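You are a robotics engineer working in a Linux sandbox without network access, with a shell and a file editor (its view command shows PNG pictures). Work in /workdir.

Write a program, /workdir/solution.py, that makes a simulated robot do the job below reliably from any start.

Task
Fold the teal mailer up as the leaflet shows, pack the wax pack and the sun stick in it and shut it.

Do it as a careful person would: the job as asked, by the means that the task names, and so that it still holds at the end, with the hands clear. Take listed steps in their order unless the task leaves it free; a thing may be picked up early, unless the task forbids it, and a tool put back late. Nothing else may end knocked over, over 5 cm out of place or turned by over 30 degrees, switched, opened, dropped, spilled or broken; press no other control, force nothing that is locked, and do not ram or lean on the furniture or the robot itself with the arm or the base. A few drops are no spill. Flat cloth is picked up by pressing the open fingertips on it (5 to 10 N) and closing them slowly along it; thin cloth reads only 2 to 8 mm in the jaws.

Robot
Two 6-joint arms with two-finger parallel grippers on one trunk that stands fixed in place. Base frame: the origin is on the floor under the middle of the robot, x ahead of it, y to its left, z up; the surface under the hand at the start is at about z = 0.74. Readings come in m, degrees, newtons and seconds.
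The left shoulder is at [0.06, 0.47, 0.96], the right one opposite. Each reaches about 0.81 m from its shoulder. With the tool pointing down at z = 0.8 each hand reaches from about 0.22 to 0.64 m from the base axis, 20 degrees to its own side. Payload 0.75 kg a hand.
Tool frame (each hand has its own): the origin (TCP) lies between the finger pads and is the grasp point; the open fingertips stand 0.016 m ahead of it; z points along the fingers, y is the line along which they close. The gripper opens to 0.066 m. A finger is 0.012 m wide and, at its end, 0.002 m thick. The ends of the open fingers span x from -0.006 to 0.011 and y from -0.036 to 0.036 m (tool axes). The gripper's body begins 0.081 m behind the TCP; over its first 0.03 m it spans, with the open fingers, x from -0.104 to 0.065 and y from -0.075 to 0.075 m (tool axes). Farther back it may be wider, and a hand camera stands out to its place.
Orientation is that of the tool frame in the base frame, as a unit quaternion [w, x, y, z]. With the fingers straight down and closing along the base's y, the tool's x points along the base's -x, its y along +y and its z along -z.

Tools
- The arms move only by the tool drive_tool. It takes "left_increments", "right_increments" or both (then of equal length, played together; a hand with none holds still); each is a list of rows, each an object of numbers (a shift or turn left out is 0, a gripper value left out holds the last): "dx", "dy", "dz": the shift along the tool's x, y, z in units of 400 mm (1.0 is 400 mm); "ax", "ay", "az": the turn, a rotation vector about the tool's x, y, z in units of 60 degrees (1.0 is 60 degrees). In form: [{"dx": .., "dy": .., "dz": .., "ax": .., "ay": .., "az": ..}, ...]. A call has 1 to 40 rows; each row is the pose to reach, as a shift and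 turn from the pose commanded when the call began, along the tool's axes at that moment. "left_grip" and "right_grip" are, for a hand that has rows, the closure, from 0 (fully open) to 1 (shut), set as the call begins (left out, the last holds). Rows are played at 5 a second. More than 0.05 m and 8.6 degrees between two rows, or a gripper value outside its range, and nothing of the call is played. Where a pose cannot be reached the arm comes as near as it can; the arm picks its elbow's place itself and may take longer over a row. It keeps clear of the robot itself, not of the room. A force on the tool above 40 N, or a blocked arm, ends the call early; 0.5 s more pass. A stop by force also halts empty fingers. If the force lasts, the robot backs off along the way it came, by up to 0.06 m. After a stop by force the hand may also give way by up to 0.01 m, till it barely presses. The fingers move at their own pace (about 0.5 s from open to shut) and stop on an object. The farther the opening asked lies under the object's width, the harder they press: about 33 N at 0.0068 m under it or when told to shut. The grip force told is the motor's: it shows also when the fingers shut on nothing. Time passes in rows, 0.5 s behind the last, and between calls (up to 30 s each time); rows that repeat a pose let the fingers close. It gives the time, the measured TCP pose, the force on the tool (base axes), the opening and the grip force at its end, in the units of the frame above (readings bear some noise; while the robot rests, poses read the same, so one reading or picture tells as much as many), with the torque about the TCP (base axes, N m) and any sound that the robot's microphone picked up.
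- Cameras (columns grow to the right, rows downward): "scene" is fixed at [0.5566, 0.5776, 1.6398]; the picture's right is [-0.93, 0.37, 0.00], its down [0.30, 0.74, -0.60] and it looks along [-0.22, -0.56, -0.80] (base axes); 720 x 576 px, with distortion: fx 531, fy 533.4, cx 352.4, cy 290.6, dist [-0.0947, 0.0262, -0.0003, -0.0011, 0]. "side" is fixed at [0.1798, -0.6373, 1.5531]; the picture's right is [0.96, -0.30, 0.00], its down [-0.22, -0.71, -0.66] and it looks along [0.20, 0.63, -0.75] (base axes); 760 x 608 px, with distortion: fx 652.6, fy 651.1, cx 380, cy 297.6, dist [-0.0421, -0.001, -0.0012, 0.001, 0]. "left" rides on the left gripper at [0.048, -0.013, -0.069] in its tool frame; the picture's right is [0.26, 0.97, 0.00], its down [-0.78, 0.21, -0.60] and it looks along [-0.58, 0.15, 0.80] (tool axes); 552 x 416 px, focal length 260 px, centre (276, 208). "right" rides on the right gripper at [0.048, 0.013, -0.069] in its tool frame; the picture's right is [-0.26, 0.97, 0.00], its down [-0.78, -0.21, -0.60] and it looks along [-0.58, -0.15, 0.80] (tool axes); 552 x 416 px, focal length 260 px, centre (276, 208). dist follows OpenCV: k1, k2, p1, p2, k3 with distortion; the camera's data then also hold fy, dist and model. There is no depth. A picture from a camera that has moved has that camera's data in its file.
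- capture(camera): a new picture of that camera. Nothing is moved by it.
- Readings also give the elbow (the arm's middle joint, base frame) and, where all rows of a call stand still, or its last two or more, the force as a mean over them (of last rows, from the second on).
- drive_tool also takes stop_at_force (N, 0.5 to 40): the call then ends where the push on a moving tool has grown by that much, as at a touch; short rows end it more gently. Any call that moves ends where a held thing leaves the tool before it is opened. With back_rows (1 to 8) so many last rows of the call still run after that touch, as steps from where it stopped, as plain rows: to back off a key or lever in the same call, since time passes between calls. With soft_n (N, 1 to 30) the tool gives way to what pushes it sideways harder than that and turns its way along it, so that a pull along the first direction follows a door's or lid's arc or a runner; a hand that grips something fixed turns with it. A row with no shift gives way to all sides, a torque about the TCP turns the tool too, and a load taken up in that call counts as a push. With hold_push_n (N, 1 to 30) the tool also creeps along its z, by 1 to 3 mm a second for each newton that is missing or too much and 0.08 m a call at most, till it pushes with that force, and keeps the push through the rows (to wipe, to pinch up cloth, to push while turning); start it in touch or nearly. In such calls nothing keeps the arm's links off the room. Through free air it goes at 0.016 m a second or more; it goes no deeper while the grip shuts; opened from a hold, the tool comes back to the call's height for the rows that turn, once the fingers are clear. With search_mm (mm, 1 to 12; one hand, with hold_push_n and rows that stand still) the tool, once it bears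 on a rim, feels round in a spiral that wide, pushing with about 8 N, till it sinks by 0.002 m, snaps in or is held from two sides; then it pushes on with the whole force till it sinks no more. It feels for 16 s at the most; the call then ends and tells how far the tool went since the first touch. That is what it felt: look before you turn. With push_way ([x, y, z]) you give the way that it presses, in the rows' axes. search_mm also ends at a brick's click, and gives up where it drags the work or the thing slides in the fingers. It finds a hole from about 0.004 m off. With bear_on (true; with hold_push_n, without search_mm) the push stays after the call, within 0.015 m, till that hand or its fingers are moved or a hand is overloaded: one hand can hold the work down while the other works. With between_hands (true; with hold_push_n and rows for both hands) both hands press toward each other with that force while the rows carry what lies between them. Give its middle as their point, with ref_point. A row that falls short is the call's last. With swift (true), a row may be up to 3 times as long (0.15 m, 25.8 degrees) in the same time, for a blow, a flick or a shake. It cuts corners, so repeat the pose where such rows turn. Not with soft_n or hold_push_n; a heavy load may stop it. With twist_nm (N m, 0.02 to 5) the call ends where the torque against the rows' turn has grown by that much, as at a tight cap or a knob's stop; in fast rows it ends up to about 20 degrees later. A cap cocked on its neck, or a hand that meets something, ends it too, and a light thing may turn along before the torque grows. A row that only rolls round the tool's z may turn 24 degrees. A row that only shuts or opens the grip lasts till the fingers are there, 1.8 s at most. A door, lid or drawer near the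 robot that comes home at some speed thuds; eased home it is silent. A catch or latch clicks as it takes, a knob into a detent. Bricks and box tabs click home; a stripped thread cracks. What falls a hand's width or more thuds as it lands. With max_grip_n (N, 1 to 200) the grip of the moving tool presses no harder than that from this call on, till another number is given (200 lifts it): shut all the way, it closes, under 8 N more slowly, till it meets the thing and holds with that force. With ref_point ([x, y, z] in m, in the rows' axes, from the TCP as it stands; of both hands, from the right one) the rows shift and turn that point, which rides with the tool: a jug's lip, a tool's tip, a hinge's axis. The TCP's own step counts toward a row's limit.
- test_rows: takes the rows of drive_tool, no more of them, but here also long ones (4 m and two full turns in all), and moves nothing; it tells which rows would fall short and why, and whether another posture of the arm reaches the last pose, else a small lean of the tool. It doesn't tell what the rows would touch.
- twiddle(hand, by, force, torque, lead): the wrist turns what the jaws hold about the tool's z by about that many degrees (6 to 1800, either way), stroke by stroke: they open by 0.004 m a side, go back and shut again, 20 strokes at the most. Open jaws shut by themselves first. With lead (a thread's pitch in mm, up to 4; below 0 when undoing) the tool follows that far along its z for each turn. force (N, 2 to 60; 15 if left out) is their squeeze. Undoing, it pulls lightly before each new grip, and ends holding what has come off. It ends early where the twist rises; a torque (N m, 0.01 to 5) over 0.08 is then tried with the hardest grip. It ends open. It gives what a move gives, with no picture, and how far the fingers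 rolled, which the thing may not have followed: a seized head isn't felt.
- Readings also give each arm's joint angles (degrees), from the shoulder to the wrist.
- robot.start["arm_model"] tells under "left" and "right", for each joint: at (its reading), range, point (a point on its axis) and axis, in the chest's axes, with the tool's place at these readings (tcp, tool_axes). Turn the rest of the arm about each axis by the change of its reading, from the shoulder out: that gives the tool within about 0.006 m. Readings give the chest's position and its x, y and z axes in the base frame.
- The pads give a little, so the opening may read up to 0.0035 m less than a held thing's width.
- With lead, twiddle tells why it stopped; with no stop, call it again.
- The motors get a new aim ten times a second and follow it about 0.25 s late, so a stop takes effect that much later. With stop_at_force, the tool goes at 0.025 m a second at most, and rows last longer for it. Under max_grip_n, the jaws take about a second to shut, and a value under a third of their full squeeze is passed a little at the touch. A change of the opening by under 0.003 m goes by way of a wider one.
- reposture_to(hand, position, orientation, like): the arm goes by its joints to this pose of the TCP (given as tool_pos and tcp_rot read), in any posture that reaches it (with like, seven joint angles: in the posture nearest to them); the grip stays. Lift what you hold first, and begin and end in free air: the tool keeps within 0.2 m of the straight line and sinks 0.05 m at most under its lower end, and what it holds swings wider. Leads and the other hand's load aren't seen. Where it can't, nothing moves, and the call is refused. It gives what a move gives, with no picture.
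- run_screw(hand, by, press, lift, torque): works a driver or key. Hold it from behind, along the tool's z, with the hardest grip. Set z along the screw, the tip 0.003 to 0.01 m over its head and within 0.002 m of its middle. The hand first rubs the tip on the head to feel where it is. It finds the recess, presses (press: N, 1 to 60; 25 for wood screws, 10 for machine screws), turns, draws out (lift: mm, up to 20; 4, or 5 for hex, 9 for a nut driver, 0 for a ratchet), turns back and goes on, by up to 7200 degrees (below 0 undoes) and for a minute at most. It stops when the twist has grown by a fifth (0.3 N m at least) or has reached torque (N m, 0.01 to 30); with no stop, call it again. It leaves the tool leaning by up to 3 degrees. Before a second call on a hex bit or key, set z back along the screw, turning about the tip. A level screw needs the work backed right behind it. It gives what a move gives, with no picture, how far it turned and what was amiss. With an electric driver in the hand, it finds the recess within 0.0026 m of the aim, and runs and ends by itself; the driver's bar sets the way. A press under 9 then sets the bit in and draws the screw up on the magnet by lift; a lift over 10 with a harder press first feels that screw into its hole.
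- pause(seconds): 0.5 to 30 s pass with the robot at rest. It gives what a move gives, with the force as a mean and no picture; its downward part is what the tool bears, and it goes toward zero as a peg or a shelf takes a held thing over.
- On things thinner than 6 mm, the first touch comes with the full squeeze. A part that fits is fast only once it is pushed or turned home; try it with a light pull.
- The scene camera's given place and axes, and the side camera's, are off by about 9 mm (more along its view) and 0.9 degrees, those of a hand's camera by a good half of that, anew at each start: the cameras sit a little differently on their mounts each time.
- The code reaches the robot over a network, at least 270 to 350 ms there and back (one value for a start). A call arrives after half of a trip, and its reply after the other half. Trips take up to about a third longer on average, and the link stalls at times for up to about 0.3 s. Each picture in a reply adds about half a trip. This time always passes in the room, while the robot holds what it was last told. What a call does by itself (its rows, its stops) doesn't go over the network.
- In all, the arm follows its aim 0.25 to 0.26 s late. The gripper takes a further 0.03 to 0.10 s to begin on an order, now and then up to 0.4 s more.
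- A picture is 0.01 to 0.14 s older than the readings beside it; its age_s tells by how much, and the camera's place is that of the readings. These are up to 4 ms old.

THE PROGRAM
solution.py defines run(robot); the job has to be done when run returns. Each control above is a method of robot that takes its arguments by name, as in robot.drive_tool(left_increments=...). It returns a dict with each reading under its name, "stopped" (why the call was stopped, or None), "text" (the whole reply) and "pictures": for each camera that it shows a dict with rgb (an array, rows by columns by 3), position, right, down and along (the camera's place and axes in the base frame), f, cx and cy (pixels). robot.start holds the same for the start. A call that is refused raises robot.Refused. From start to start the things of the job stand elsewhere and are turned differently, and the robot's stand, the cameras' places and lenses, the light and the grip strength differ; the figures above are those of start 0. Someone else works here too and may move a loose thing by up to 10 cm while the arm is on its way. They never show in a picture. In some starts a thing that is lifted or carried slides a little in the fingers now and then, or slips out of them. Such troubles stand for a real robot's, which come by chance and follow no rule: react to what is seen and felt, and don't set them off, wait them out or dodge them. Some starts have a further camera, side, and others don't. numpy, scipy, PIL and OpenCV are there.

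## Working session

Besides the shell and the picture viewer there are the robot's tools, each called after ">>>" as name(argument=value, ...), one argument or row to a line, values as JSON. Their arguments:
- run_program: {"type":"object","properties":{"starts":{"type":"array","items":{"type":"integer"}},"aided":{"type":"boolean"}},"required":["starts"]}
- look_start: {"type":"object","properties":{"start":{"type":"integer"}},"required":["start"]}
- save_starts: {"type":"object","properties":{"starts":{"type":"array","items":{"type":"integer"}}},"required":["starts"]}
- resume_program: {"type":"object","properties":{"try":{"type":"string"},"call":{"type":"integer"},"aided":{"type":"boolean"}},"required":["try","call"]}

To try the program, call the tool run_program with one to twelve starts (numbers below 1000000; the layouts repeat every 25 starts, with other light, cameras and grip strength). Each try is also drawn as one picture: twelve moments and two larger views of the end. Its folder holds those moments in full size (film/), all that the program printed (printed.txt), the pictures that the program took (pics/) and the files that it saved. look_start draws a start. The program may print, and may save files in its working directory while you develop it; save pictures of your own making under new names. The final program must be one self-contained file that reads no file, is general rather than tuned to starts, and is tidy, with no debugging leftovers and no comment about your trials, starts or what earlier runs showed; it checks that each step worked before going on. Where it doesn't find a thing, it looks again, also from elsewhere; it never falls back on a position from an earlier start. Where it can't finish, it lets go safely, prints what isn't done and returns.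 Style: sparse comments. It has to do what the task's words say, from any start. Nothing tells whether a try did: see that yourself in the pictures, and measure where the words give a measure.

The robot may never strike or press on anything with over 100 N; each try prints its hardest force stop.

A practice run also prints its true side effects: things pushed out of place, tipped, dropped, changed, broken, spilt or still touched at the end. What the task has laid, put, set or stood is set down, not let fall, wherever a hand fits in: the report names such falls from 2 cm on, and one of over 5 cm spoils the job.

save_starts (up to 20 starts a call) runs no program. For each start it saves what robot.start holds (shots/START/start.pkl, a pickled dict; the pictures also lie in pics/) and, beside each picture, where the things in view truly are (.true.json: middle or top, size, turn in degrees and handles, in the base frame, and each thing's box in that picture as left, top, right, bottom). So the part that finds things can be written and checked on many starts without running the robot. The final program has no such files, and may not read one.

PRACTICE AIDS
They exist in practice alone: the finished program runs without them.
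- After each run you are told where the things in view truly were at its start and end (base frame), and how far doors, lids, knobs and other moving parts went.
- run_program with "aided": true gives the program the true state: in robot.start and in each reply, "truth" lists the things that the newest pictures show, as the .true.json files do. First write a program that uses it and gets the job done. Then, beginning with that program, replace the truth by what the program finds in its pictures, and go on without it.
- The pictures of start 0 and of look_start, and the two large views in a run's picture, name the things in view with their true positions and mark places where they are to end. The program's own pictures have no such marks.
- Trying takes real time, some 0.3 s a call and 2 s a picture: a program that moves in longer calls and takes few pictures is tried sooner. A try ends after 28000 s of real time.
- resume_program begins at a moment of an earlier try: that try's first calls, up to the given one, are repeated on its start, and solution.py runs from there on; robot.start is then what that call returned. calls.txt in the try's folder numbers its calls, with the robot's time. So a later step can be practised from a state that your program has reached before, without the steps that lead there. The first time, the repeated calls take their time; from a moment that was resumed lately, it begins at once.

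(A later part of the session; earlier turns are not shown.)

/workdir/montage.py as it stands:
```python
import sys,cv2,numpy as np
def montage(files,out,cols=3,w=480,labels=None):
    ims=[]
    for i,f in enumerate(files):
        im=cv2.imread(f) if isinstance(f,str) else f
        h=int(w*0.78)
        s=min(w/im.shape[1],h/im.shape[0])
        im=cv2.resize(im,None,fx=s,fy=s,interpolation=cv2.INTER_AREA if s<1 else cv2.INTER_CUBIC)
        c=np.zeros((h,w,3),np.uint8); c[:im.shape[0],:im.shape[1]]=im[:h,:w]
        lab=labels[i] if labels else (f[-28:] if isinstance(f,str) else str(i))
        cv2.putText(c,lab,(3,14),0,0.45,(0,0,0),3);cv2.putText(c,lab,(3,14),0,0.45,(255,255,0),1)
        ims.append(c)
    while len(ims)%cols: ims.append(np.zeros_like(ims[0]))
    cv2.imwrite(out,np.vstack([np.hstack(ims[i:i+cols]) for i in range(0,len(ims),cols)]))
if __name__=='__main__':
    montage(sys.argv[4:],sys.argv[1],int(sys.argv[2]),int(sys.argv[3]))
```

```bash
cd /workdir; python3 montage.py tmp/m.png 5 384 shots/{12..24}/pics/000_scene.png
python3 - <<'E'
import json,glob,pickle
import numpy as np
for s in range(25):
    T={}
    for f in glob.glob(f'/workdir/shots/{s}/pics/*.true.json'):
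        for t in json.load(open(f))['things']: T[t['name']]=t
    d=pickle.load(open(f'/workdir/shots/{s}/start.pkl','rb'))
    print(s,[ (T[n]['centre'][:2],T[n]['yaw']) if n in T else None for n in ('teal mailer','wax pack','sun stick')], T['teal mailer']['size'], np.round(d['pictures']['scene']['position'],2), np.round(d['pictures']['side']['position'],2) if 'side' in d['pictures'] else None, d['arm_model']['left']['point'][1])
names=set()
for s in range(25):
    for f in glob.glob(f'/workdir/shots/{s}/pics/*.true.json'):
        for t in json.load(open(f))['things']: names.add(t['name'])
print(names)
E
```

```text
0 [([0.407, 0.059], -134.0), ([0.388, 0.375], 141.0), ([0.346, -0.319], -11.0)] [0.166, 0.098, 0.003] [0.56 0.58 1.64] [ 0.18 -0.64  1.55] [0.06, 0.47, 0.0]
1 [([0.37, -0.109], 17.0), ([0.444, 0.335], -148.0), ([0.438, -0.315], 163.0)] [0.166, 0.098, 0.003] [0.15 1.   1.58] [-0.04  1.73  2.07] [0.06, 0.47, 0.0]
2 [([0.382, -0.053], -50.0), ([0.5, 0.311], 104.0), ([0.438, -0.3], 175.0)] [0.166, 0.098, 0.003] [ 0.18 -0.67  1.34] [ 0.01 -1.29  1.73] [0.06, 0.47, 0.0]
3 [([0.505, -0.101], 95.0), ([0.518, 0.278], 167.0), ([0.471, -0.398], 143.0)] [0.166, 0.098, 0.003] [0.21 0.51 1.53] [ 0.32 -0.68  1.53] [0.06, 0.47, 0.0]
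4 [([0.412, -0.113], 40.0), ([0.335, 0.235], -107.0), ([0.385, -0.329], 43.0)] [0.166, 0.098, 0.003] [ 0.12 -0.72  1.4 ] [0.65 0.63 1.4 ] [0.06, 0.47, 0.0]
5 [([0.37, -0.068], -3.0), ([0.306, 0.371], 125.0), ([0.277, -0.331], 130.0)] [0.166, 0.098, 0.003] [ 0.12 -0.73  1.38] [0.66 0.47 1.63] [0.06, 0.47, 0.0]
6 [([0.37, 0.003], -113.0), ([0.418, 0.376], -17.0), ([0.482, -0.311], -20.0)] [0.166, 0.098, 0.003] [0.16 0.85 1.8 ] [0.71 0.59 1.52] [0.06, 0.47, 0.0]
7 [([0.373, -0.065], -49.0), ([0.264, 0.235], 61.0), ([0.417, -0.315], -53.0)] [0.166, 0.098, 0.003] [0.35 0.76 1.83] [-0.07 -1.01  2.14] [0.06, 0.47, 0.0]
8 [([0.435, -0.075], 27.0), ([0.614, 0.245], -149.0), ([0.434, -0.28], 159.0)] [0.166, 0.098, 0.003] [0.03 0.69 1.67] [-0.31  1.06  2.22] [0.06, 0.47, 0.0]
9 [([0.384, 0.02], -50.0), ([0.471, 0.31], 126.0), ([0.416, -0.298], 167.0)] [0.166, 0.098, 0.003] [0.25 1.05 1.55] [-0.17 -0.36  1.43] [0.06, 0.47, 0.0]
10 [([0.383, 0.054], 161.0), ([0.406, 0.37], 40.0), ([0.439, -0.327], -51.0)] [0.166, 0.098, 0.003] [ 0.28 -0.69  1.43] [0.71 0.5  1.6 ] [0.06, 0.47, 0.0]
11 [([0.347, -0.004], -131.0), ([0.392, 0.255], 17.0), ([0.348, -0.324], -96.0)] [0.166, 0.098, 0.003] [0.22 0.64 1.39] [ 0.53 -0.71  1.39] [0.06, 0.47, 0.0]
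12 [([0.444, -0.09], 57.0), ([0.294, 0.273], 76.0), ([0.488, -0.32], -138.0)] [0.166, 0.098, 0.003] [0.14 0.75 1.34] [-0.05  1.38  1.7 ] [0.06, 0.47, 0.0]
13 [([0.379, -0.022], -17.0), ([0.382, 0.299], 40.0), ([0.454, -0.309], 84.0)] [0.166, 0.098, 0.003] [ 0.26 -0.63  1.46] [0.73 0.43 1.56] [0.06, 0.47, 0.0]
14 [([0.352, 0.082], -163.0), ([0.597, 0.216], 174.0), ([0.345, -0.287], -42.0)] [0.166, 0.098, 0.003] [ 0.17 -0.73  1.35] [-0.17  0.42  1.35] [0.06, 0.47, 0.0]
15 [([0.426, -0.102], -32.0), ([0.46, 0.296], 91.0), ([0.37, -0.319], -164.0)] [0.166, 0.098, 0.003] [ 0.21 -0.64  1.48] [ 0.82 -0.8   1.76] [0.06, 0.47, 0.0]
16 [([0.385, 0.022], -43.0), ([0.33, 0.305], 133.0), ([0.367, -0.305], 129.0)] [0.166, 0.098, 0.003] [ 0.38 -0.64  1.54] [0.2  0.6  1.54] [0.06, 0.47, 0.0]
17 [([0.505, -0.022], 98.0), ([0.457, 0.368], 24.0), ([0.339, -0.35], -66.0)] [0.166, 0.098, 0.003] [ 0.06 -0.97  1.68] [-0.47  0.75  2.16] [0.06, 0.47, 0.0]
18 [([0.3, 0.004], -103.0), ([0.419, 0.232], -165.0), ([0.328, -0.272], -13.0)] [0.166, 0.098, 0.003] [0.75 0.48 1.48] [-0.12 -0.53  1.9 ] [0.06, 0.47, 0.0]
19 [([0.412, -0.06], 102.0), ([0.317, 0.288], 150.0), ([0.356, -0.314], -104.0)] [0.166, 0.098, 0.003] [ 0.26 -0.56  1.61] [ 0.84 -0.34  1.61] [0.06, 0.47, 0.0]
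20 [([0.383, -0.073], -105.0), ([0.322, 0.274], -65.0), ([0.463, -0.28], -32.0)] [0.166, 0.098, 0.003] [0.14 0.72 1.33] [-0.06  1.35  1.69] [0.06, 0.47, 0.0]
21 [([0.343, -0.077], -103.0), ([0.525, 0.271], 118.0), ([0.588, -0.312], 152.0)] [0.166, 0.098, 0.003] [ 0.61 -1.05  1.41] [-0.43  0.93  1.93] [0.06, 0.47, 0.0]
22 [([0.312, -0.022], 155.0), ([0.495, 0.284], -45.0), ([0.473, -0.298], 106.0)] [0.166, 0.098, 0.003] [ 0.12 -0.87  1.72] [0.77 0.49 1.48] [0.06, 0.47, 0.0]
23 [([0.482, -0.038], 125.0), ([0.367, 0.355], -121.0), ([0.364, -0.292], -38.0)] [0.166, 0.098, 0.003] [0.78 0.48 1.58] [0.13 0.56 1.58] [0.06, 0.47, 0.0]
24 [([0.405, -0.14], -46.0), ([0.528, 0.328], 174.0), ([0.331, -0.313], 99.0)] [0.166, 0.098, 0.003] [ 0.17 -1.06  1.58] [-0.43  0.55  2.26] [0.06, 0.47, 0.0]
{'teal mailer right lid wing', 'teal mailer inside', 'teal mailer left outer wall', 'teal mailer left lid wing', 'teal mailer right front ear', 'sun stick', 'teal mailer back wall', 'wax pack', 'teal mailer front wall', 'teal mailer tuck flap', 'teal mailer lid', 'teal mailer right outer wall', 'teal mailer left inner wall', 'teal mailer', 'teal mailer left back ear', 'teal mailer left wall top', 'teal mailer right inner wall', 'teal mailer right back ear', 'teal mailer right wall top', 'teal mailer left front ear'}
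```

View /workdir/tmp/m.png

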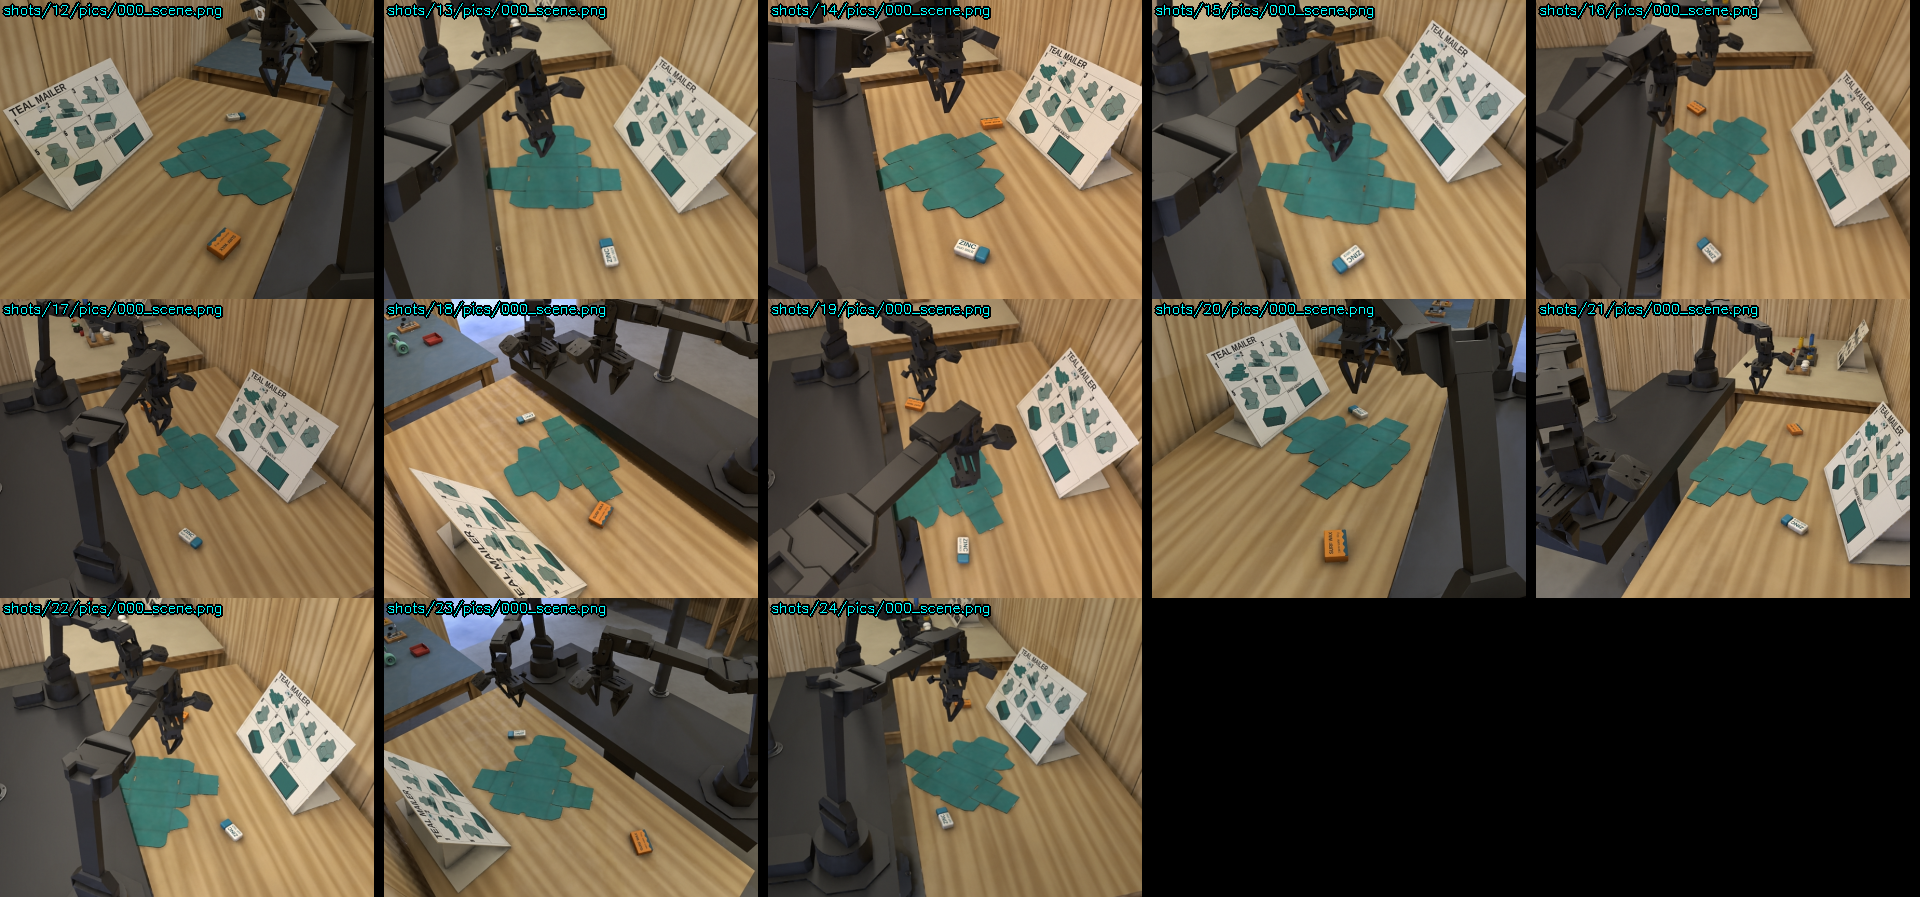

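```bash
cd /workdir; cat > geo0.py <<'E'
import json,glob,pickle
import numpy as np
from collections import defaultdict
acc=defaultdict(list)
for s in range(25):
    T={}
    for f in glob.glob(f'/workdir/shots/{s}/pics/*.true.json'):
        for t in json.load(open(f))['things']: T[t['name']]=t
    c=np.array(T['teal mailer']['centre'])
    # yaw refine by lid centre
    if 'teal mailer lid' not in T: continue
    v=np.array(T['teal mailer lid']['centre'])-c
    a=np.arctan2(v[1],v[0])-np.pi/2
    R=np.array([[np.cos(a),-np.sin(a),0],[np.sin(a),np.cos(a),0],[0,0,1]])
    if s<3: print(np.degrees(a),T['teal mailer']['yaw'])
    for n,t in T.items():
        if not n.startswith('teal'): continue
        for k in ('centre','pivot','top'):
            if k in t: acc[n,k].append(R.T@(np.array(t[k])-c))
        if 'handles' in t:
            for i,h in enumerate(t['handles']): acc[n,'h%d'%i].append(R.T@(np.array(h)-c))
        if 'axis' in t: acc[n,'axis'].append(R.T@np.array(t['axis'])/1000)
        if 'shut_open' in t: acc[n,'so'].append(np.array(t['shut_open']+[t['now']])/1000)
for k in sorted(acc): print(k,np.round(1000*np.mean(acc[k],0),1),np.round(1000*np.std(acc[k],0),1),len(acc[k]))
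E
python3 geo0.py
python3 - <<'E'
import cv2,numpy as np
im=cv2.imread('/workdir/shots/2/pics/000_left.png')
cv2.imwrite('/workdir/tmp/a.png',cv2.resize(cv2.imread('/workdir/shots/4/pics/000_scene.png')[20:380,410:720],None,fx=3.5,fy=3.5,interpolation=cv2.INTER_CUBIC))
E
```

```text
-133.4792303388562 -134.0
('teal mailer', 'centre') [0. 0. 0.] [0. 0. 0.] 19
('teal mailer back wall', 'axis') [ 1. -0.  0.] [0. 0. 0.] 19
('teal mailer back wall', 'centre') [-0.  80.7  0. ] [0.4 0.4 0. ] 19
('teal mailer back wall', 'pivot') [-0.1 48.9  0. ] [0.4 0.4 0. ] 19
('teal mailer back wall', 'so') [90.  0.  0.] [0. 0. 0.] 19
('teal mailer front wall', 'axis') [-1.  0.  0.] [0. 0. 0.] 16
('teal mailer front wall', 'centre') [ -0.  -80.3   0. ] [0.5 0.4 0. ] 16
('teal mailer front wall', 'pivot') [ -0.1 -49.1   0. ] [0.5 0.3 0. ] 16
('teal mailer front wall', 'so') [90.  0.  0.] [0. 0. 0.] 16
('teal mailer inside', 'top') [-0.1  4.   2. ] [0.4 0.5 0. ] 19
('teal mailer left back ear', 'axis') [0. 1. 0.] [0. 0. 0.] 14
('teal mailer left back ear', 'centre') [-101.4   79.     0. ] [0.3 0.4 0. ] 14
('teal mailer left back ear', 'h0') [-117.1   75.2    0. ] [0.2 0.4 0. ] 14
('teal mailer left back ear', 'pivot') [-80.   81.2   0. ] [0.3 0.4 0. ] 14
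('teal mailer left back ear', 'so') [90.  0.  0.] [0. 0. 0.] 14
('teal mailer left front ear', 'axis') [0. 1. 0.] [0. 0. 0.] 14
('teal mailer left front ear', 'centre') [-101.5  -79.     0. ] [0.4 0.5 0. ] 14
('teal mailer left front ear', 'h0') [-117.2  -75.2    0. ] [0.4 0.5 0. ] 14
('teal mailer left front ear', 'pivot') [-80.1 -81.2   0. ] [0.6 0.4 0. ] 14
('teal mailer left front ear', 'so') [90.  0.  0.] [0. 0. 0.] 14
('teal mailer left inner wall', 'axis') [0. 1. 0.] [0. 0. 0.] 12
('teal mailer left inner wall', 'centre') [-183.9    0.     0. ] [0.4 0.6 0. ] 12
('teal mailer left inner wall', 'h0') [-2.072e+02  2.000e-01  0.000e+00] [0.4 0.7 0. ] 12
('teal mailer left inner wall', 'pivot') [-153.3    0.     0. ] [0.5 0.5 0. ] 12
('teal mailer left inner wall', 'so') [90.  0.  0.] [0. 0. 0.] 12
('teal mailer left lid wing', 'axis') [0. 1. 0.] [0. 0. 0.] 14
('teal mailer left lid wing', 'centre') [-94.9 159.    0. ] [0.4 0.5 0. ] 14
('teal mailer left lid wing', 'h0') [-117.9  168.     0. ] [0.3 0.5 0. ] 14
('teal mailer left lid wing', 'pivot') [-72.  157.8   0. ] [0.4 0.3 0. ] 14
('teal mailer left lid wing', 'so') [90.  0.  0.] [0. 0. 0.] 14
('teal mailer left outer wall', 'axis') [0. 1. 0.] [0. 0. 0.] 18
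('teal mailer left outer wall', 'centre') [-1.151e+02  1.000e-01  0.000e+00] [0.4 0.5 0. ] 18
('teal mailer left outer wall', 'pivot') [-83.4  -0.    0. ] [0.5 0.4 0. ] 18
('teal mailer left outer wall', 'so') [90.  0.  0.] [0. 0. 0.] 18
('teal mailer left wall top', 'axis') [0. 1. 0.] [0. 0. 0.] 17
('teal mailer left wall top', 'centre') [-1.499e+02  1.000e-01  0.000e+00] [0.4 0.5 0. ] 17
('teal mailer left wall top', 'pivot') [-146.5    0.     0. ] [0.5 0.5 0. ] 17
('teal mailer left wall top', 'so') [90.  0.  0.] [0. 0. 0.] 17
('teal mailer lid', 'axis') [ 1. -0.  0.] [0. 0. 0.] 19
('teal mailer lid', 'centre') [  0.  159.6   0. ] [0.  0.3 0. ] 19
('teal mailer lid', 'pivot') [  0.2 112.    0. ] [0.3 0.4 0. ] 19
('teal mailer lid', 'so') [90.  0.  0.] [0. 0. 0.] 19
('teal mailer right back ear', 'axis') [-0. -1.  0.] [0. 0. 0.] 15
('teal mailer right back ear', 'centre') [101.2  79.    0. ] [0.4 0.3 0. ] 15
('teal mailer right back ear', 'h0') [116.9  75.1   0. ] [0.2 0.3 0. ] 15
('teal mailer right back ear', 'pivot') [80.  81.1  0. ] [0.3 0.4 0. ] 15
('teal mailer right back ear', 'so') [90.  0.  0.] [0. 0. 0.] 15
('teal mailer right front ear', 'axis') [ 0. -1.  0.] [0. 0. 0.] 13
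('teal mailer right front ear', 'centre') [101.3 -79.2   0. ] [0.4 0.4 0. ] 13
('teal mailer right front ear', 'h0') [116.9 -75.4   0. ] [0.5 0.4 0. ] 13
('teal mailer right front ear', 'pivot') [ 79.7 -81.4   0. ] [0.4 0.5 0. ] 13
('teal mailer right front ear', 'so') [90.  0.  0.] [0. 0. 0.] 13
('teal mailer right inner wall', 'axis') [-0. -1.  0.] [0. 0. 0.] 7
('teal mailer right inner wall', 'centre') [ 1.838e+02 -1.000e-01  0.000e+00] [0.5 0.2 0. ] 7
('teal mailer right inner wall', 'h0') [207.3  -0.    0. ] [0.3 0.4 0. ] 7
('teal mailer right inner wall', 'pivot') [ 1.532e+02 -1.000e-01  0.000e+00] [0.2 0.3 0. ] 7
('teal mailer right inner wall', 'so') [90.  0.  0.] [0. 0. 0.] 7
('teal mailer right lid wing', 'axis') [-0. -1.  0.] [0. 0. 0.] 14
('teal mailer right lid wing', 'centre') [ 95.1 159.1   0. ] [0.4 0.4 0. ] 14
('teal mailer right lid wing', 'h0') [118.1 168.    0. ] [0.4 0.4 0. ] 14
('teal mailer right lid wing', 'pivot') [ 71.9 157.8   0. ] [0.4 0.2 0. ] 14
('teal mailer right lid wing', 'so') [90.  0.  0.] [0. 0. 0.] 14
('teal mailer right outer wall', 'axis') [-0. -1.  0.] [0. 0. 0.] 13
('teal mailer right outer wall', 'centre') [114.9  -0.    0. ] [0.2 0.4 0. ] 13
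('teal mailer right outer wall', 'pivot') [83.2 -0.   0. ] [0.4 0.5 0. ] 13
('teal mailer right outer wall', 'so') [90.  0.  0.] [0. 0. 0.] 13
('teal mailer right wall top', 'axis') [ 0. -1.  0.] [0. 0. 0.] 10
('teal mailer right wall top', 'centre') [149.9   0.    0. ] [0.4 0.3 0. ] 10
('teal mailer right wall top', 'pivot') [ 1.464e+02 -1.000e-01  0.000e+00] [0.4 0.3 0. ] 10
('teal mailer right wall top', 'so') [90.  0.  0.] [0. 0. 0.] 10
('teal mailer tuck flap', 'axis') [ 1. -0.  0.] [0. 0. 0.] 13
('teal mailer tuck flap', 'centre') [1.000e-01 2.346e+02 0.000e+00] [0.4 0.4 0. ] 13
('teal mailer tuck flap', 'h0') [1.000e-01 2.548e+02 0.000e+00] [0.4 0.4 0. ] 13
('teal mailer tuck flap', 'pivot') [2.000e-01 2.065e+02 0.000e+00] [0.4 0.4 0. ] 13
('teal mailer tuck flap', 'so') [90.  0.  0.] [0. 0. 0.] 13
```

View /workdir/tmp/a.png

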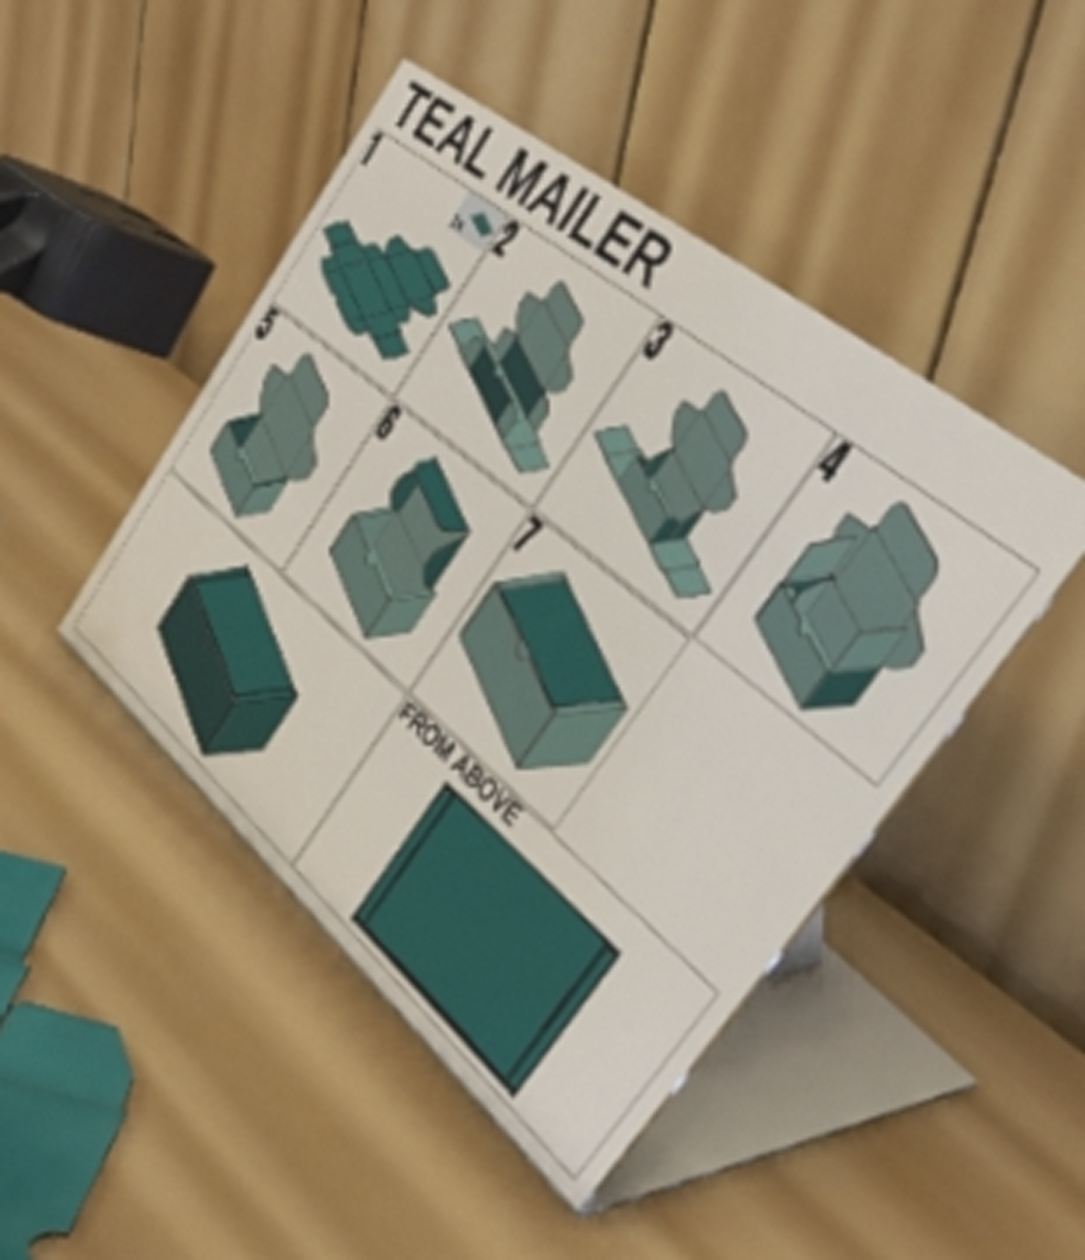

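```bash
cd /workdir; cat > rect0.py <<'E'
import json,glob,pickle,cv2
import numpy as np
def project(p,P):
    d=P-np.array(p['position'])
    x=d@np.array(p['right']);y=d@np.array(p['down']);z=d@np.array(p['along'])
    x/=z;y/=z
    if 'dist' in p:
        k1,k2,p1,p2,k3=p['dist'];r2=x*x+y*y;f=1+k1*r2+k2*r2**2+k3*r2**3
        x,y=x*f+2*p1*x*y+p2*(r2+2*x*x),y*f+p1*(r2+2*y*y)+2*p2*x*y
    return np.stack([p['f']*x+p['cx'],p.get('fy',p['f'])*y+p['cy']],-1)
if __name__=='__main__':
  ims=[]
  for s,cam in ((2,'scene'),(4,'scene'),(5,'scene'),(11,'scene'),(12,'scene'),(20,'scene')):
    T={}
    for f in glob.glob(f'/workdir/shots/{s}/pics/*.true.json'):
        for t in json.load(open(f))['things']: T[t['name']]=t
    d=pickle.load(open(f'/workdir/shots/{s}/start.pkl','rb'))
    c=np.array(T['teal mailer']['centre']);a=np.radians(T['teal mailer']['yaw'])
    R=np.array([[np.cos(a),-np.sin(a),0],[np.sin(a),np.cos(a),0],[0,0,1]])
    X,Y=np.meshgrid(np.arange(-260,260,.8),np.arange(310,-160,-.8))
    P=np.stack([X,Y,0*X],-1)/1000@R.T+c
    uv=project(d['pictures'][cam],P).astype(np.float32)
    ims.append(cv2.remap(d['pictures'][cam]['rgb'][...,::-1],uv[...,0],uv[...,1],cv2.INTER_CUBIC))
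  cv2.imwrite('tmp/a.png',np.vstack([np.hstack(ims[:3]),np.hstack(ims[3:])]))
E
python3 rect0.py
```

```text
(no output)
```

View /workdir/tmp/a.png

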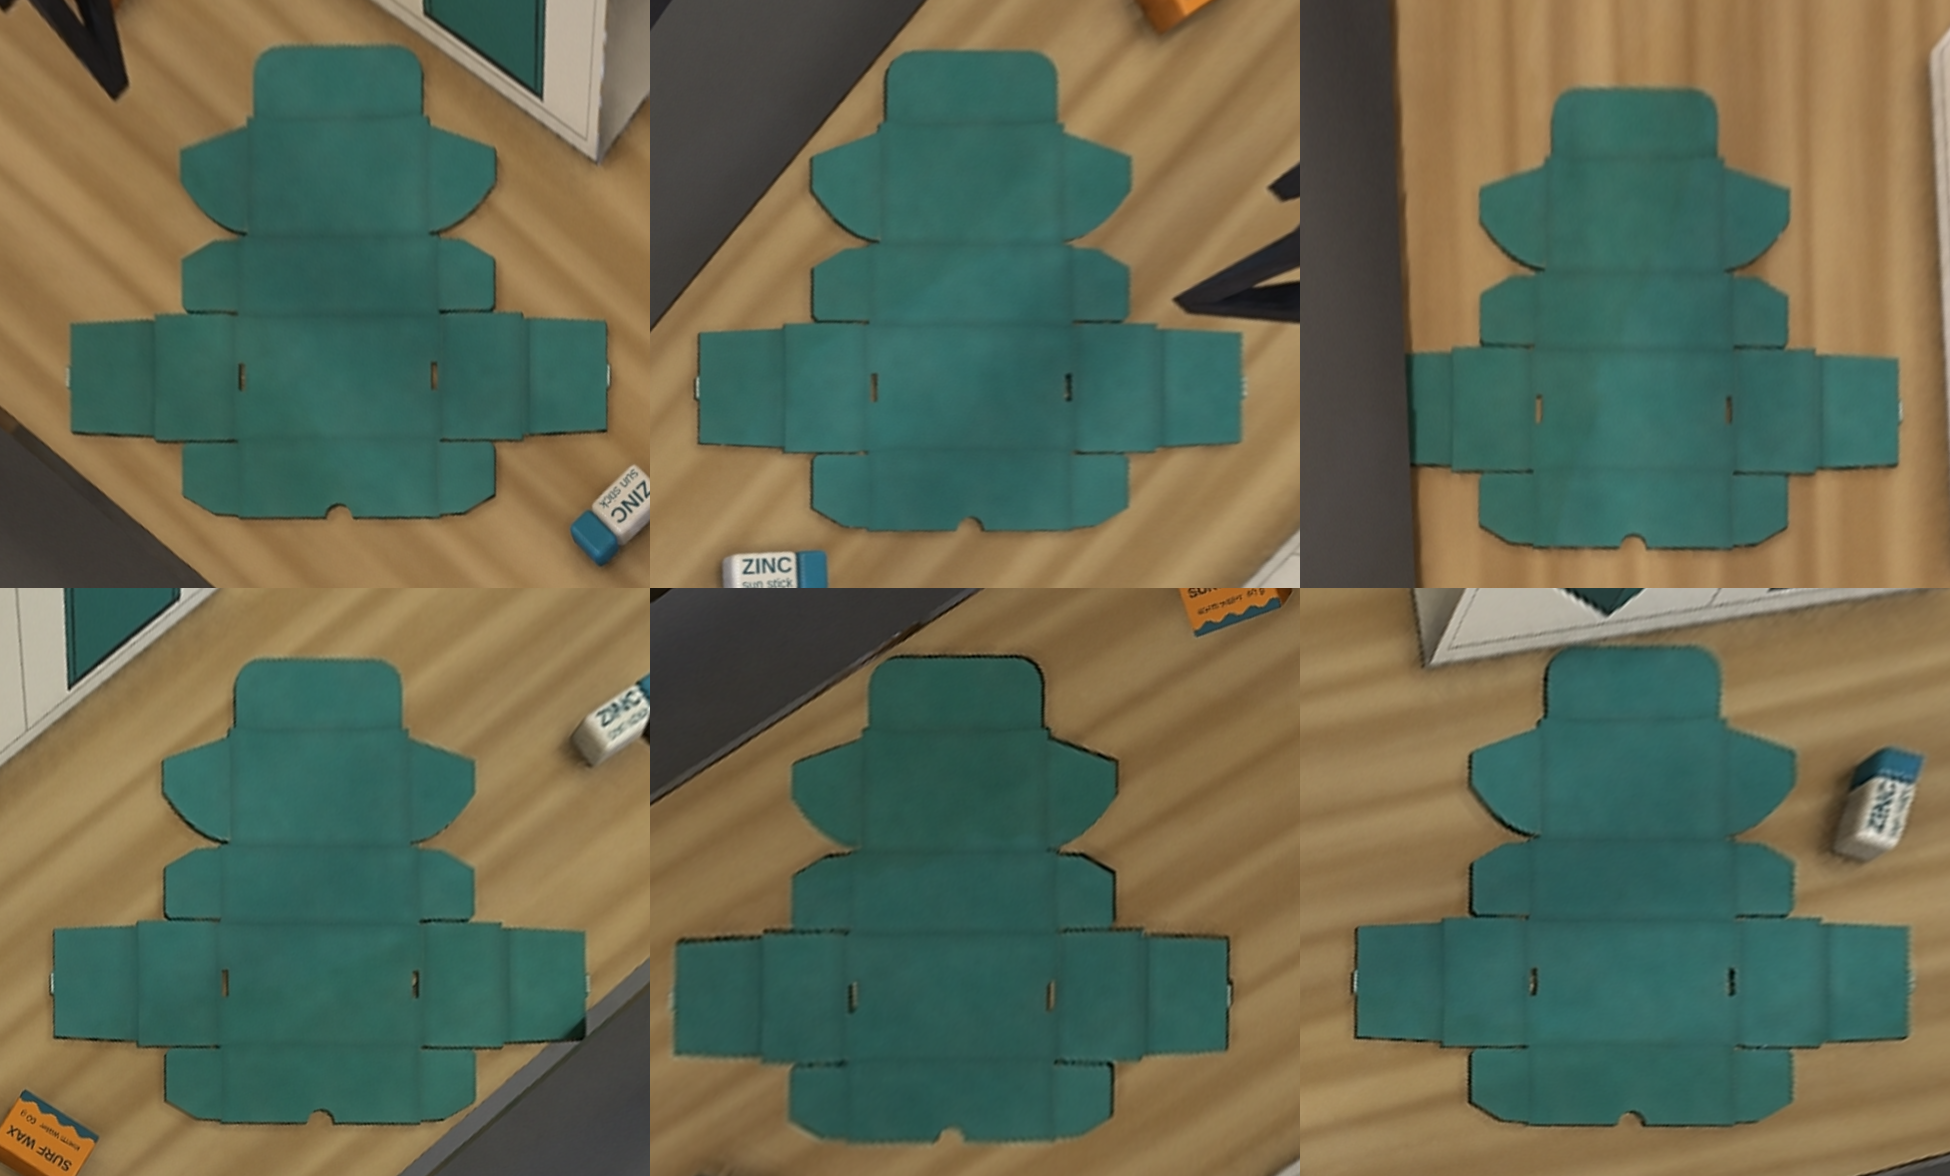

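```bash
cd /workdir; cat > rect1.py <<'E'
from rect0 import *
X,Y=np.meshgrid(np.arange(-240,240.1,.5),np.arange(290,-140.1,-.5))
def teal(im):
    im=im.astype(np.float32)+3
    return np.clip(((im[...,1]-im[...,0])/(im[...,1]+im[...,0])+0.1)/0.42,0,1)
ms=[];ims=[]
for s,cam in ((2,'scene'),(4,'scene'),(11,'scene'),(12,'scene'),(20,'scene'),(14,'scene'),(16,'scene'),(18,'scene'),(23,'scene'),(1,'scene'),(24,'scene')):
    T={}
    for f in glob.glob(f'/workdir/shots/{s}/pics/*.true.json'):
        for t in json.load(open(f))['things']: T[t['name']]=t
    d=pickle.load(open(f'/workdir/shots/{s}/start.pkl','rb'))
    c=np.array(T['teal mailer']['centre']);a=np.radians(T['teal mailer']['yaw'])
    R=np.array([[np.cos(a),-np.sin(a),0],[np.sin(a),np.cos(a),0],[0,0,1]])
    P=np.stack([X,Y,0*X],-1)/1000@R.T+c
    uv=project(d['pictures'][cam],P).astype(np.float32)
    im=cv2.remap(d['pictures'][cam]['rgb'],uv[...,0],uv[...,1],cv2.INTER_CUBIC)
    ims.append(im);ms.append(teal(im))
ref=ms[0]
for it in range(2):
  out=[];om=[]
  for m,im in zip(ms,ims):
    for fl in (0,1):
      mm=m[:,::-1].copy() if fl else m; ii=im[:,::-1].copy() if fl else im
      W=np.eye(3,dtype=np.float32)
      try:
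        for sg in (20,6,2):
          _,W=cv2.findTransformECC(cv2.GaussianBlur(ref,(0,0),sg),cv2.GaussianBlur(mm,(0,0),sg),W,cv2.MOTION_HOMOGRAPHY,(3,30,1e-5),None,1)
      except Exception as e: continue
      w=lambda a:cv2.warpPerspective(a,W,a.shape[1::-1],flags=cv2.INTER_LINEAR+cv2.WARP_INVERSE_MAP)
      out.append(w(ii));om.append(w(mm))
  ref=np.mean(om,0); ref=(ref+ref[:,::-1])/2
  if it==0: pass
avg=np.median(out,0)
np.save('tmp/avg.npy',avg);np.save('tmp/ref.npy',ref)
g=avg[...,1]
print('cols');r=g[(290-30)*2:(290-15)*2].mean(0)
from scipy.signal import find_peaks
print(X[0][find_peaks(-r,prominence=1.5)[0]])
r=g[:,380:440].mean(1);print(Y[:,0][find_peaks(-r,prominence=1.5)[0]])
r=g[(290-180)*2:(290-140)*2].mean(0);print(X[0][find_peaks(-r,prominence=1.5)[0]])
r=g[(290-100)*2:(290-60)*2].mean(0);print(X[0][find_peaks(-r,prominence=1.5)[0]])
cs,_=cv2.findContours((ref>.5).astype(np.uint8),cv2.RETR_LIST,cv2.CHAIN_APPROX_NONE)
for c in cs:
    if len(c)>50:
        p=cv2.approxPolyDP(c,1.3,True)[:,0]
        print([(float(X[0,u]),float(Y[v,0])) for u,v in p if X[0,u]>=-1])
cv2.imwrite('tmp/a.png',cv2.resize(avg[:,480:,::-1].astype(np.uint8),None,fx=1.4,fy=1.4))
E
python3 rect1.py
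```

```text
cols
[-225.  -215.5 -214.  -149.   -81.   -16.    16.    80.5  149.   214.
  215.5  225. ]
[ 272.5  216.   121.5   58.5  -39.5  -77.  -104. ]
[-218.5 -192.  -110.   -70.5   -2.5    2.5   70.5  110.   192.   218.5]
[-123.5  -79.    79.   123.5]
[(0.0, -93.0), (6.0, -94.5), (12.5, -101.0), (16.5, -102.5), (74.0, -102.5), (100.0, -98.5), (120.0, -87.5), (123.5, -83.5), (124.5, -55.5), (124.0, -49.5), (122.0, -44.5), (124.0, -42.5), (130.0, -41.0), (143.5, -40.5), (149.0, -37.5), (154.0, -36.5), (170.0, -36.5), (210.5, -33.5), (212.0, -31.5), (213.0, -26.5), (213.0, -2.5), (214.0, 0.0), (214.0, 15.0), (212.5, 21.0), (212.5, 45.0), (211.5, 49.0), (209.0, 51.0), (202.5, 52.0), (152.5, 54.0), (148.5, 55.0), (143.5, 58.0), (130.0, 58.5), (123.5, 60.0), (122.5, 64.0), (124.5, 70.0), (124.5, 99.5), (122.5, 103.5), (100.0, 117.0), (83.5, 118.5), (81.0, 119.5), (77.5, 123.0), (78.5, 125.0), (88.5, 128.5), (99.5, 135.0), (105.0, 139.5), (117.0, 152.5), (123.5, 161.5), (125.5, 166.0), (125.5, 187.0), (125.0, 188.5), (120.5, 192.0), (79.0, 206.5), (73.5, 210.5), (67.0, 221.5), (66.5, 254.5), (65.5, 258.5), (60.5, 266.5), (53.0, 271.0), (44.0, 273.0)]
```

View /workdir/tmp/a.png

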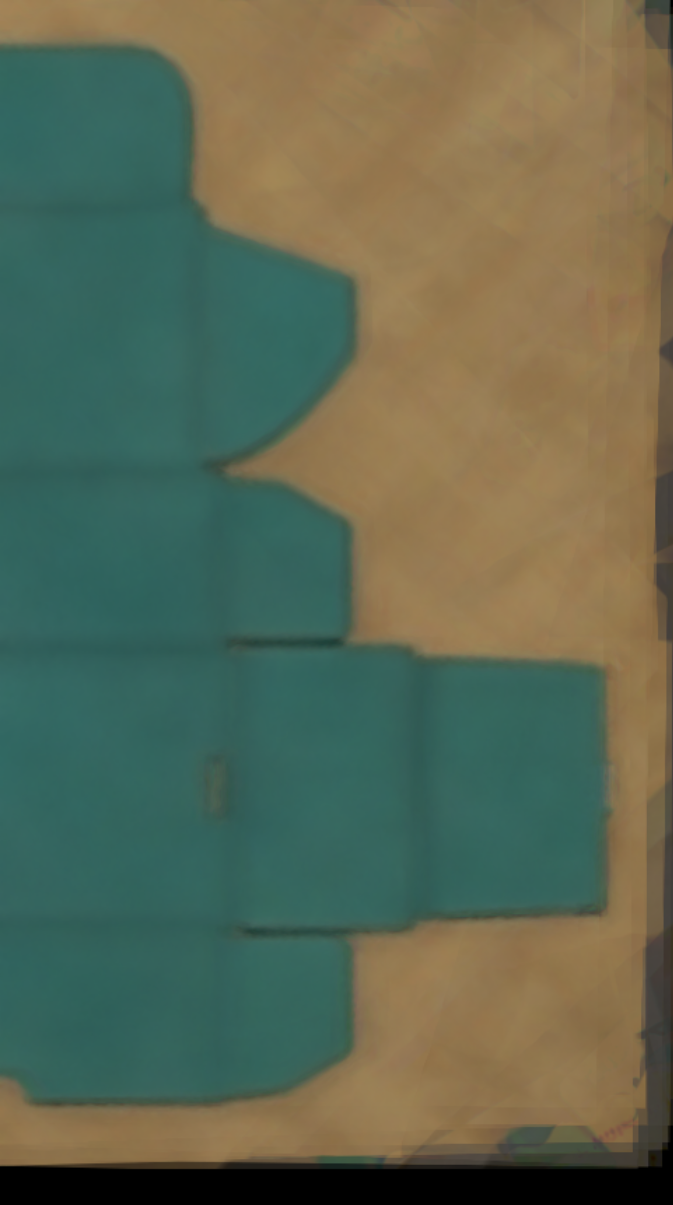

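```bash
cd /workdir; cat > lib0.py <<'E'
import pickle
import cv2
import numpy as np
from scipy.spatial.transform import Rotation as Rot

def unit(v):
    v = np.asarray(v, float)
    return v / np.linalg.norm(v)

def pose(p, R):
    T = np.eye(4); T[:3, :3] = R; T[:3, 3] = p
    return T

def aim(z, y):
    z = unit(z); x = unit(np.cross(y, z))
    return np.column_stack([x, np.cross(z, x), z])

def read_pose(r, h):
    w, x, y, z = r[h + '_tcp_rot']
    return pose(r[h + '_tool_pos'], Rot.from_quat([x, y, z, w]).as_matrix())

def between(A, B, t):
    rv = Rot.from_matrix(A[:3, :3].T @ B[:3, :3]).as_rotvec()
    return pose(A[:3, 3] + t * (B[:3, 3] - A[:3, 3]), A[:3, :3] @ Rot.from_rotvec(t * rv).as_matrix())

def gap(A, B):
    return np.linalg.norm(A[:3, 3] - B[:3, 3]), np.degrees(Rot.from_matrix(A[:3, :3].T @ B[:3, :3]).magnitude())

def row(A, B):
    D = np.linalg.inv(A) @ B
    v = np.r_[D[:3, 3] / 0.4, np.degrees(Rot.from_matrix(D[:3, :3]).as_rotvec()) / 60]
    return dict(zip(('dx', 'dy', 'dz', 'ax', 'ay', 'az'), map(float, v)))

class Bot:
    def __init__(s, robot):
        s.robot = robot; s.r = robot.start; s.log = []
        s.cmd = {h: read_pose(s.r, h) for h in ('left', 'right')}
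    def note(s, tag, r):
        s.log.append((tag, {h: T.copy() for h, T in s.cmd.items()}, r))
    def save(s):
        pickle.dump(s.log, open('log.pkl', 'wb'))
    def move(s, left=None, right=None, step=0.03, turn=7.0, hold=0, **kw):
        ways = {h: (w if isinstance(w, list) else [w]) for h, w in (('left', left), ('right', right)) if w is not None}
        n = max(len(w) for w in ways.values())
        ways = {h: [s.cmd[h]] + w + [w[-1]] * (n - len(w)) for h, w in ways.items()}
        path = {h: [] for h in ways}
        for i in range(n):
            k = max(int(np.ceil(max(d / step, a / turn, 1e-3))) for d, a in (gap(w[i], w[i + 1]) for w in ways.values()))
            for h, w in ways.items():
                path[h] += [between(w[i], w[i + 1], (j + 1) / k) for j in range(k)]
        for h in path: path[h] += [path[h][-1]] * hold
        total = len(path[h])
        for i in range(0, total, 40):
            args = {h + '_increments': [row(s.cmd[h], T) for T in p[i:i + 40]] for h, p in path.items()}
            s.r = s.robot.drive_tool(**args, **kw)
            for h, p in path.items(): s.cmd[h] = p[i:i + 40][-1]
            s.note('move', s.r)
            if s.r['stopped']:
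                print('STOPPED', s.r['stopped']); break
        return s.r
    def look(s, cam):
        r = s.robot.capture(camera=cam); s.note('look ' + cam, r)
        return r
    def err(s, h):
        T = read_pose(s.r, h); C = s.cmd[h]
        return np.round(1000 * (T[:3, 3] - C[:3, 3]), 1), np.round(np.degrees(Rot.from_matrix(T[:3, :3] @ C[:3, :3].T).as_rotvec()), 1)
E
cat > e1.py <<'E'
def run(robot):
    b = Bot(robot)
    D = aim([0, 0, -1], [0, 1, 0])
    r = b.move(pose([.3, .35, 1.0], D), pose([.3, -.35, 1.0], D))
    print(r.keys()); print(r['text'])
    r = b.look('scene'); print(r.keys()); print(r['text'])
    for h, sg in (('left', 1), ('right', -1)):
        for p, z, y in (([.3, .05, .98], [-.3, 0, -1], [0, 1, 0]), ([.3, .05, .9], [0, -.3, -1], [0, 1, 0]),
                        ([.33, .05, .85], [0, -.6, -1], [sg, 0, 0]), ([.36, .05, .82], [.3, -1, -1], [sg, 0, 0]),
                        ([.36, .05, .82], [.3, -1, -1], [0, 1, 0]), ([.36, .08, .82], [.3, -1, -.4], [0, 0, -sg]),
                        ([.33, .05, .85], [0, -.6, -1], [sg, 0, 0])):
            m = np.array([1, sg, 1])
            r = b.move(**{h: pose(p * m, aim(z * m, y))}, hold=2)
            print(h, b.err(h), r[h + '_ft_force'], r[h + '_joint angles'], r['clock'])
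            b.look(h)
        b.look('scene')
        r = b.move(**{h: b.cmd[h], h + '_grip': 1}, hold=3); print(r[h + '_grip_width'], r[h + '_grasp_force'])
        b.look(h); b.look('side')
        b.move(**{h: pose([.3, .35 * sg, 1.0], D)})
    b.save()
E
cat lib0.py e1.py > solution.py
```

```text
(no output)
```

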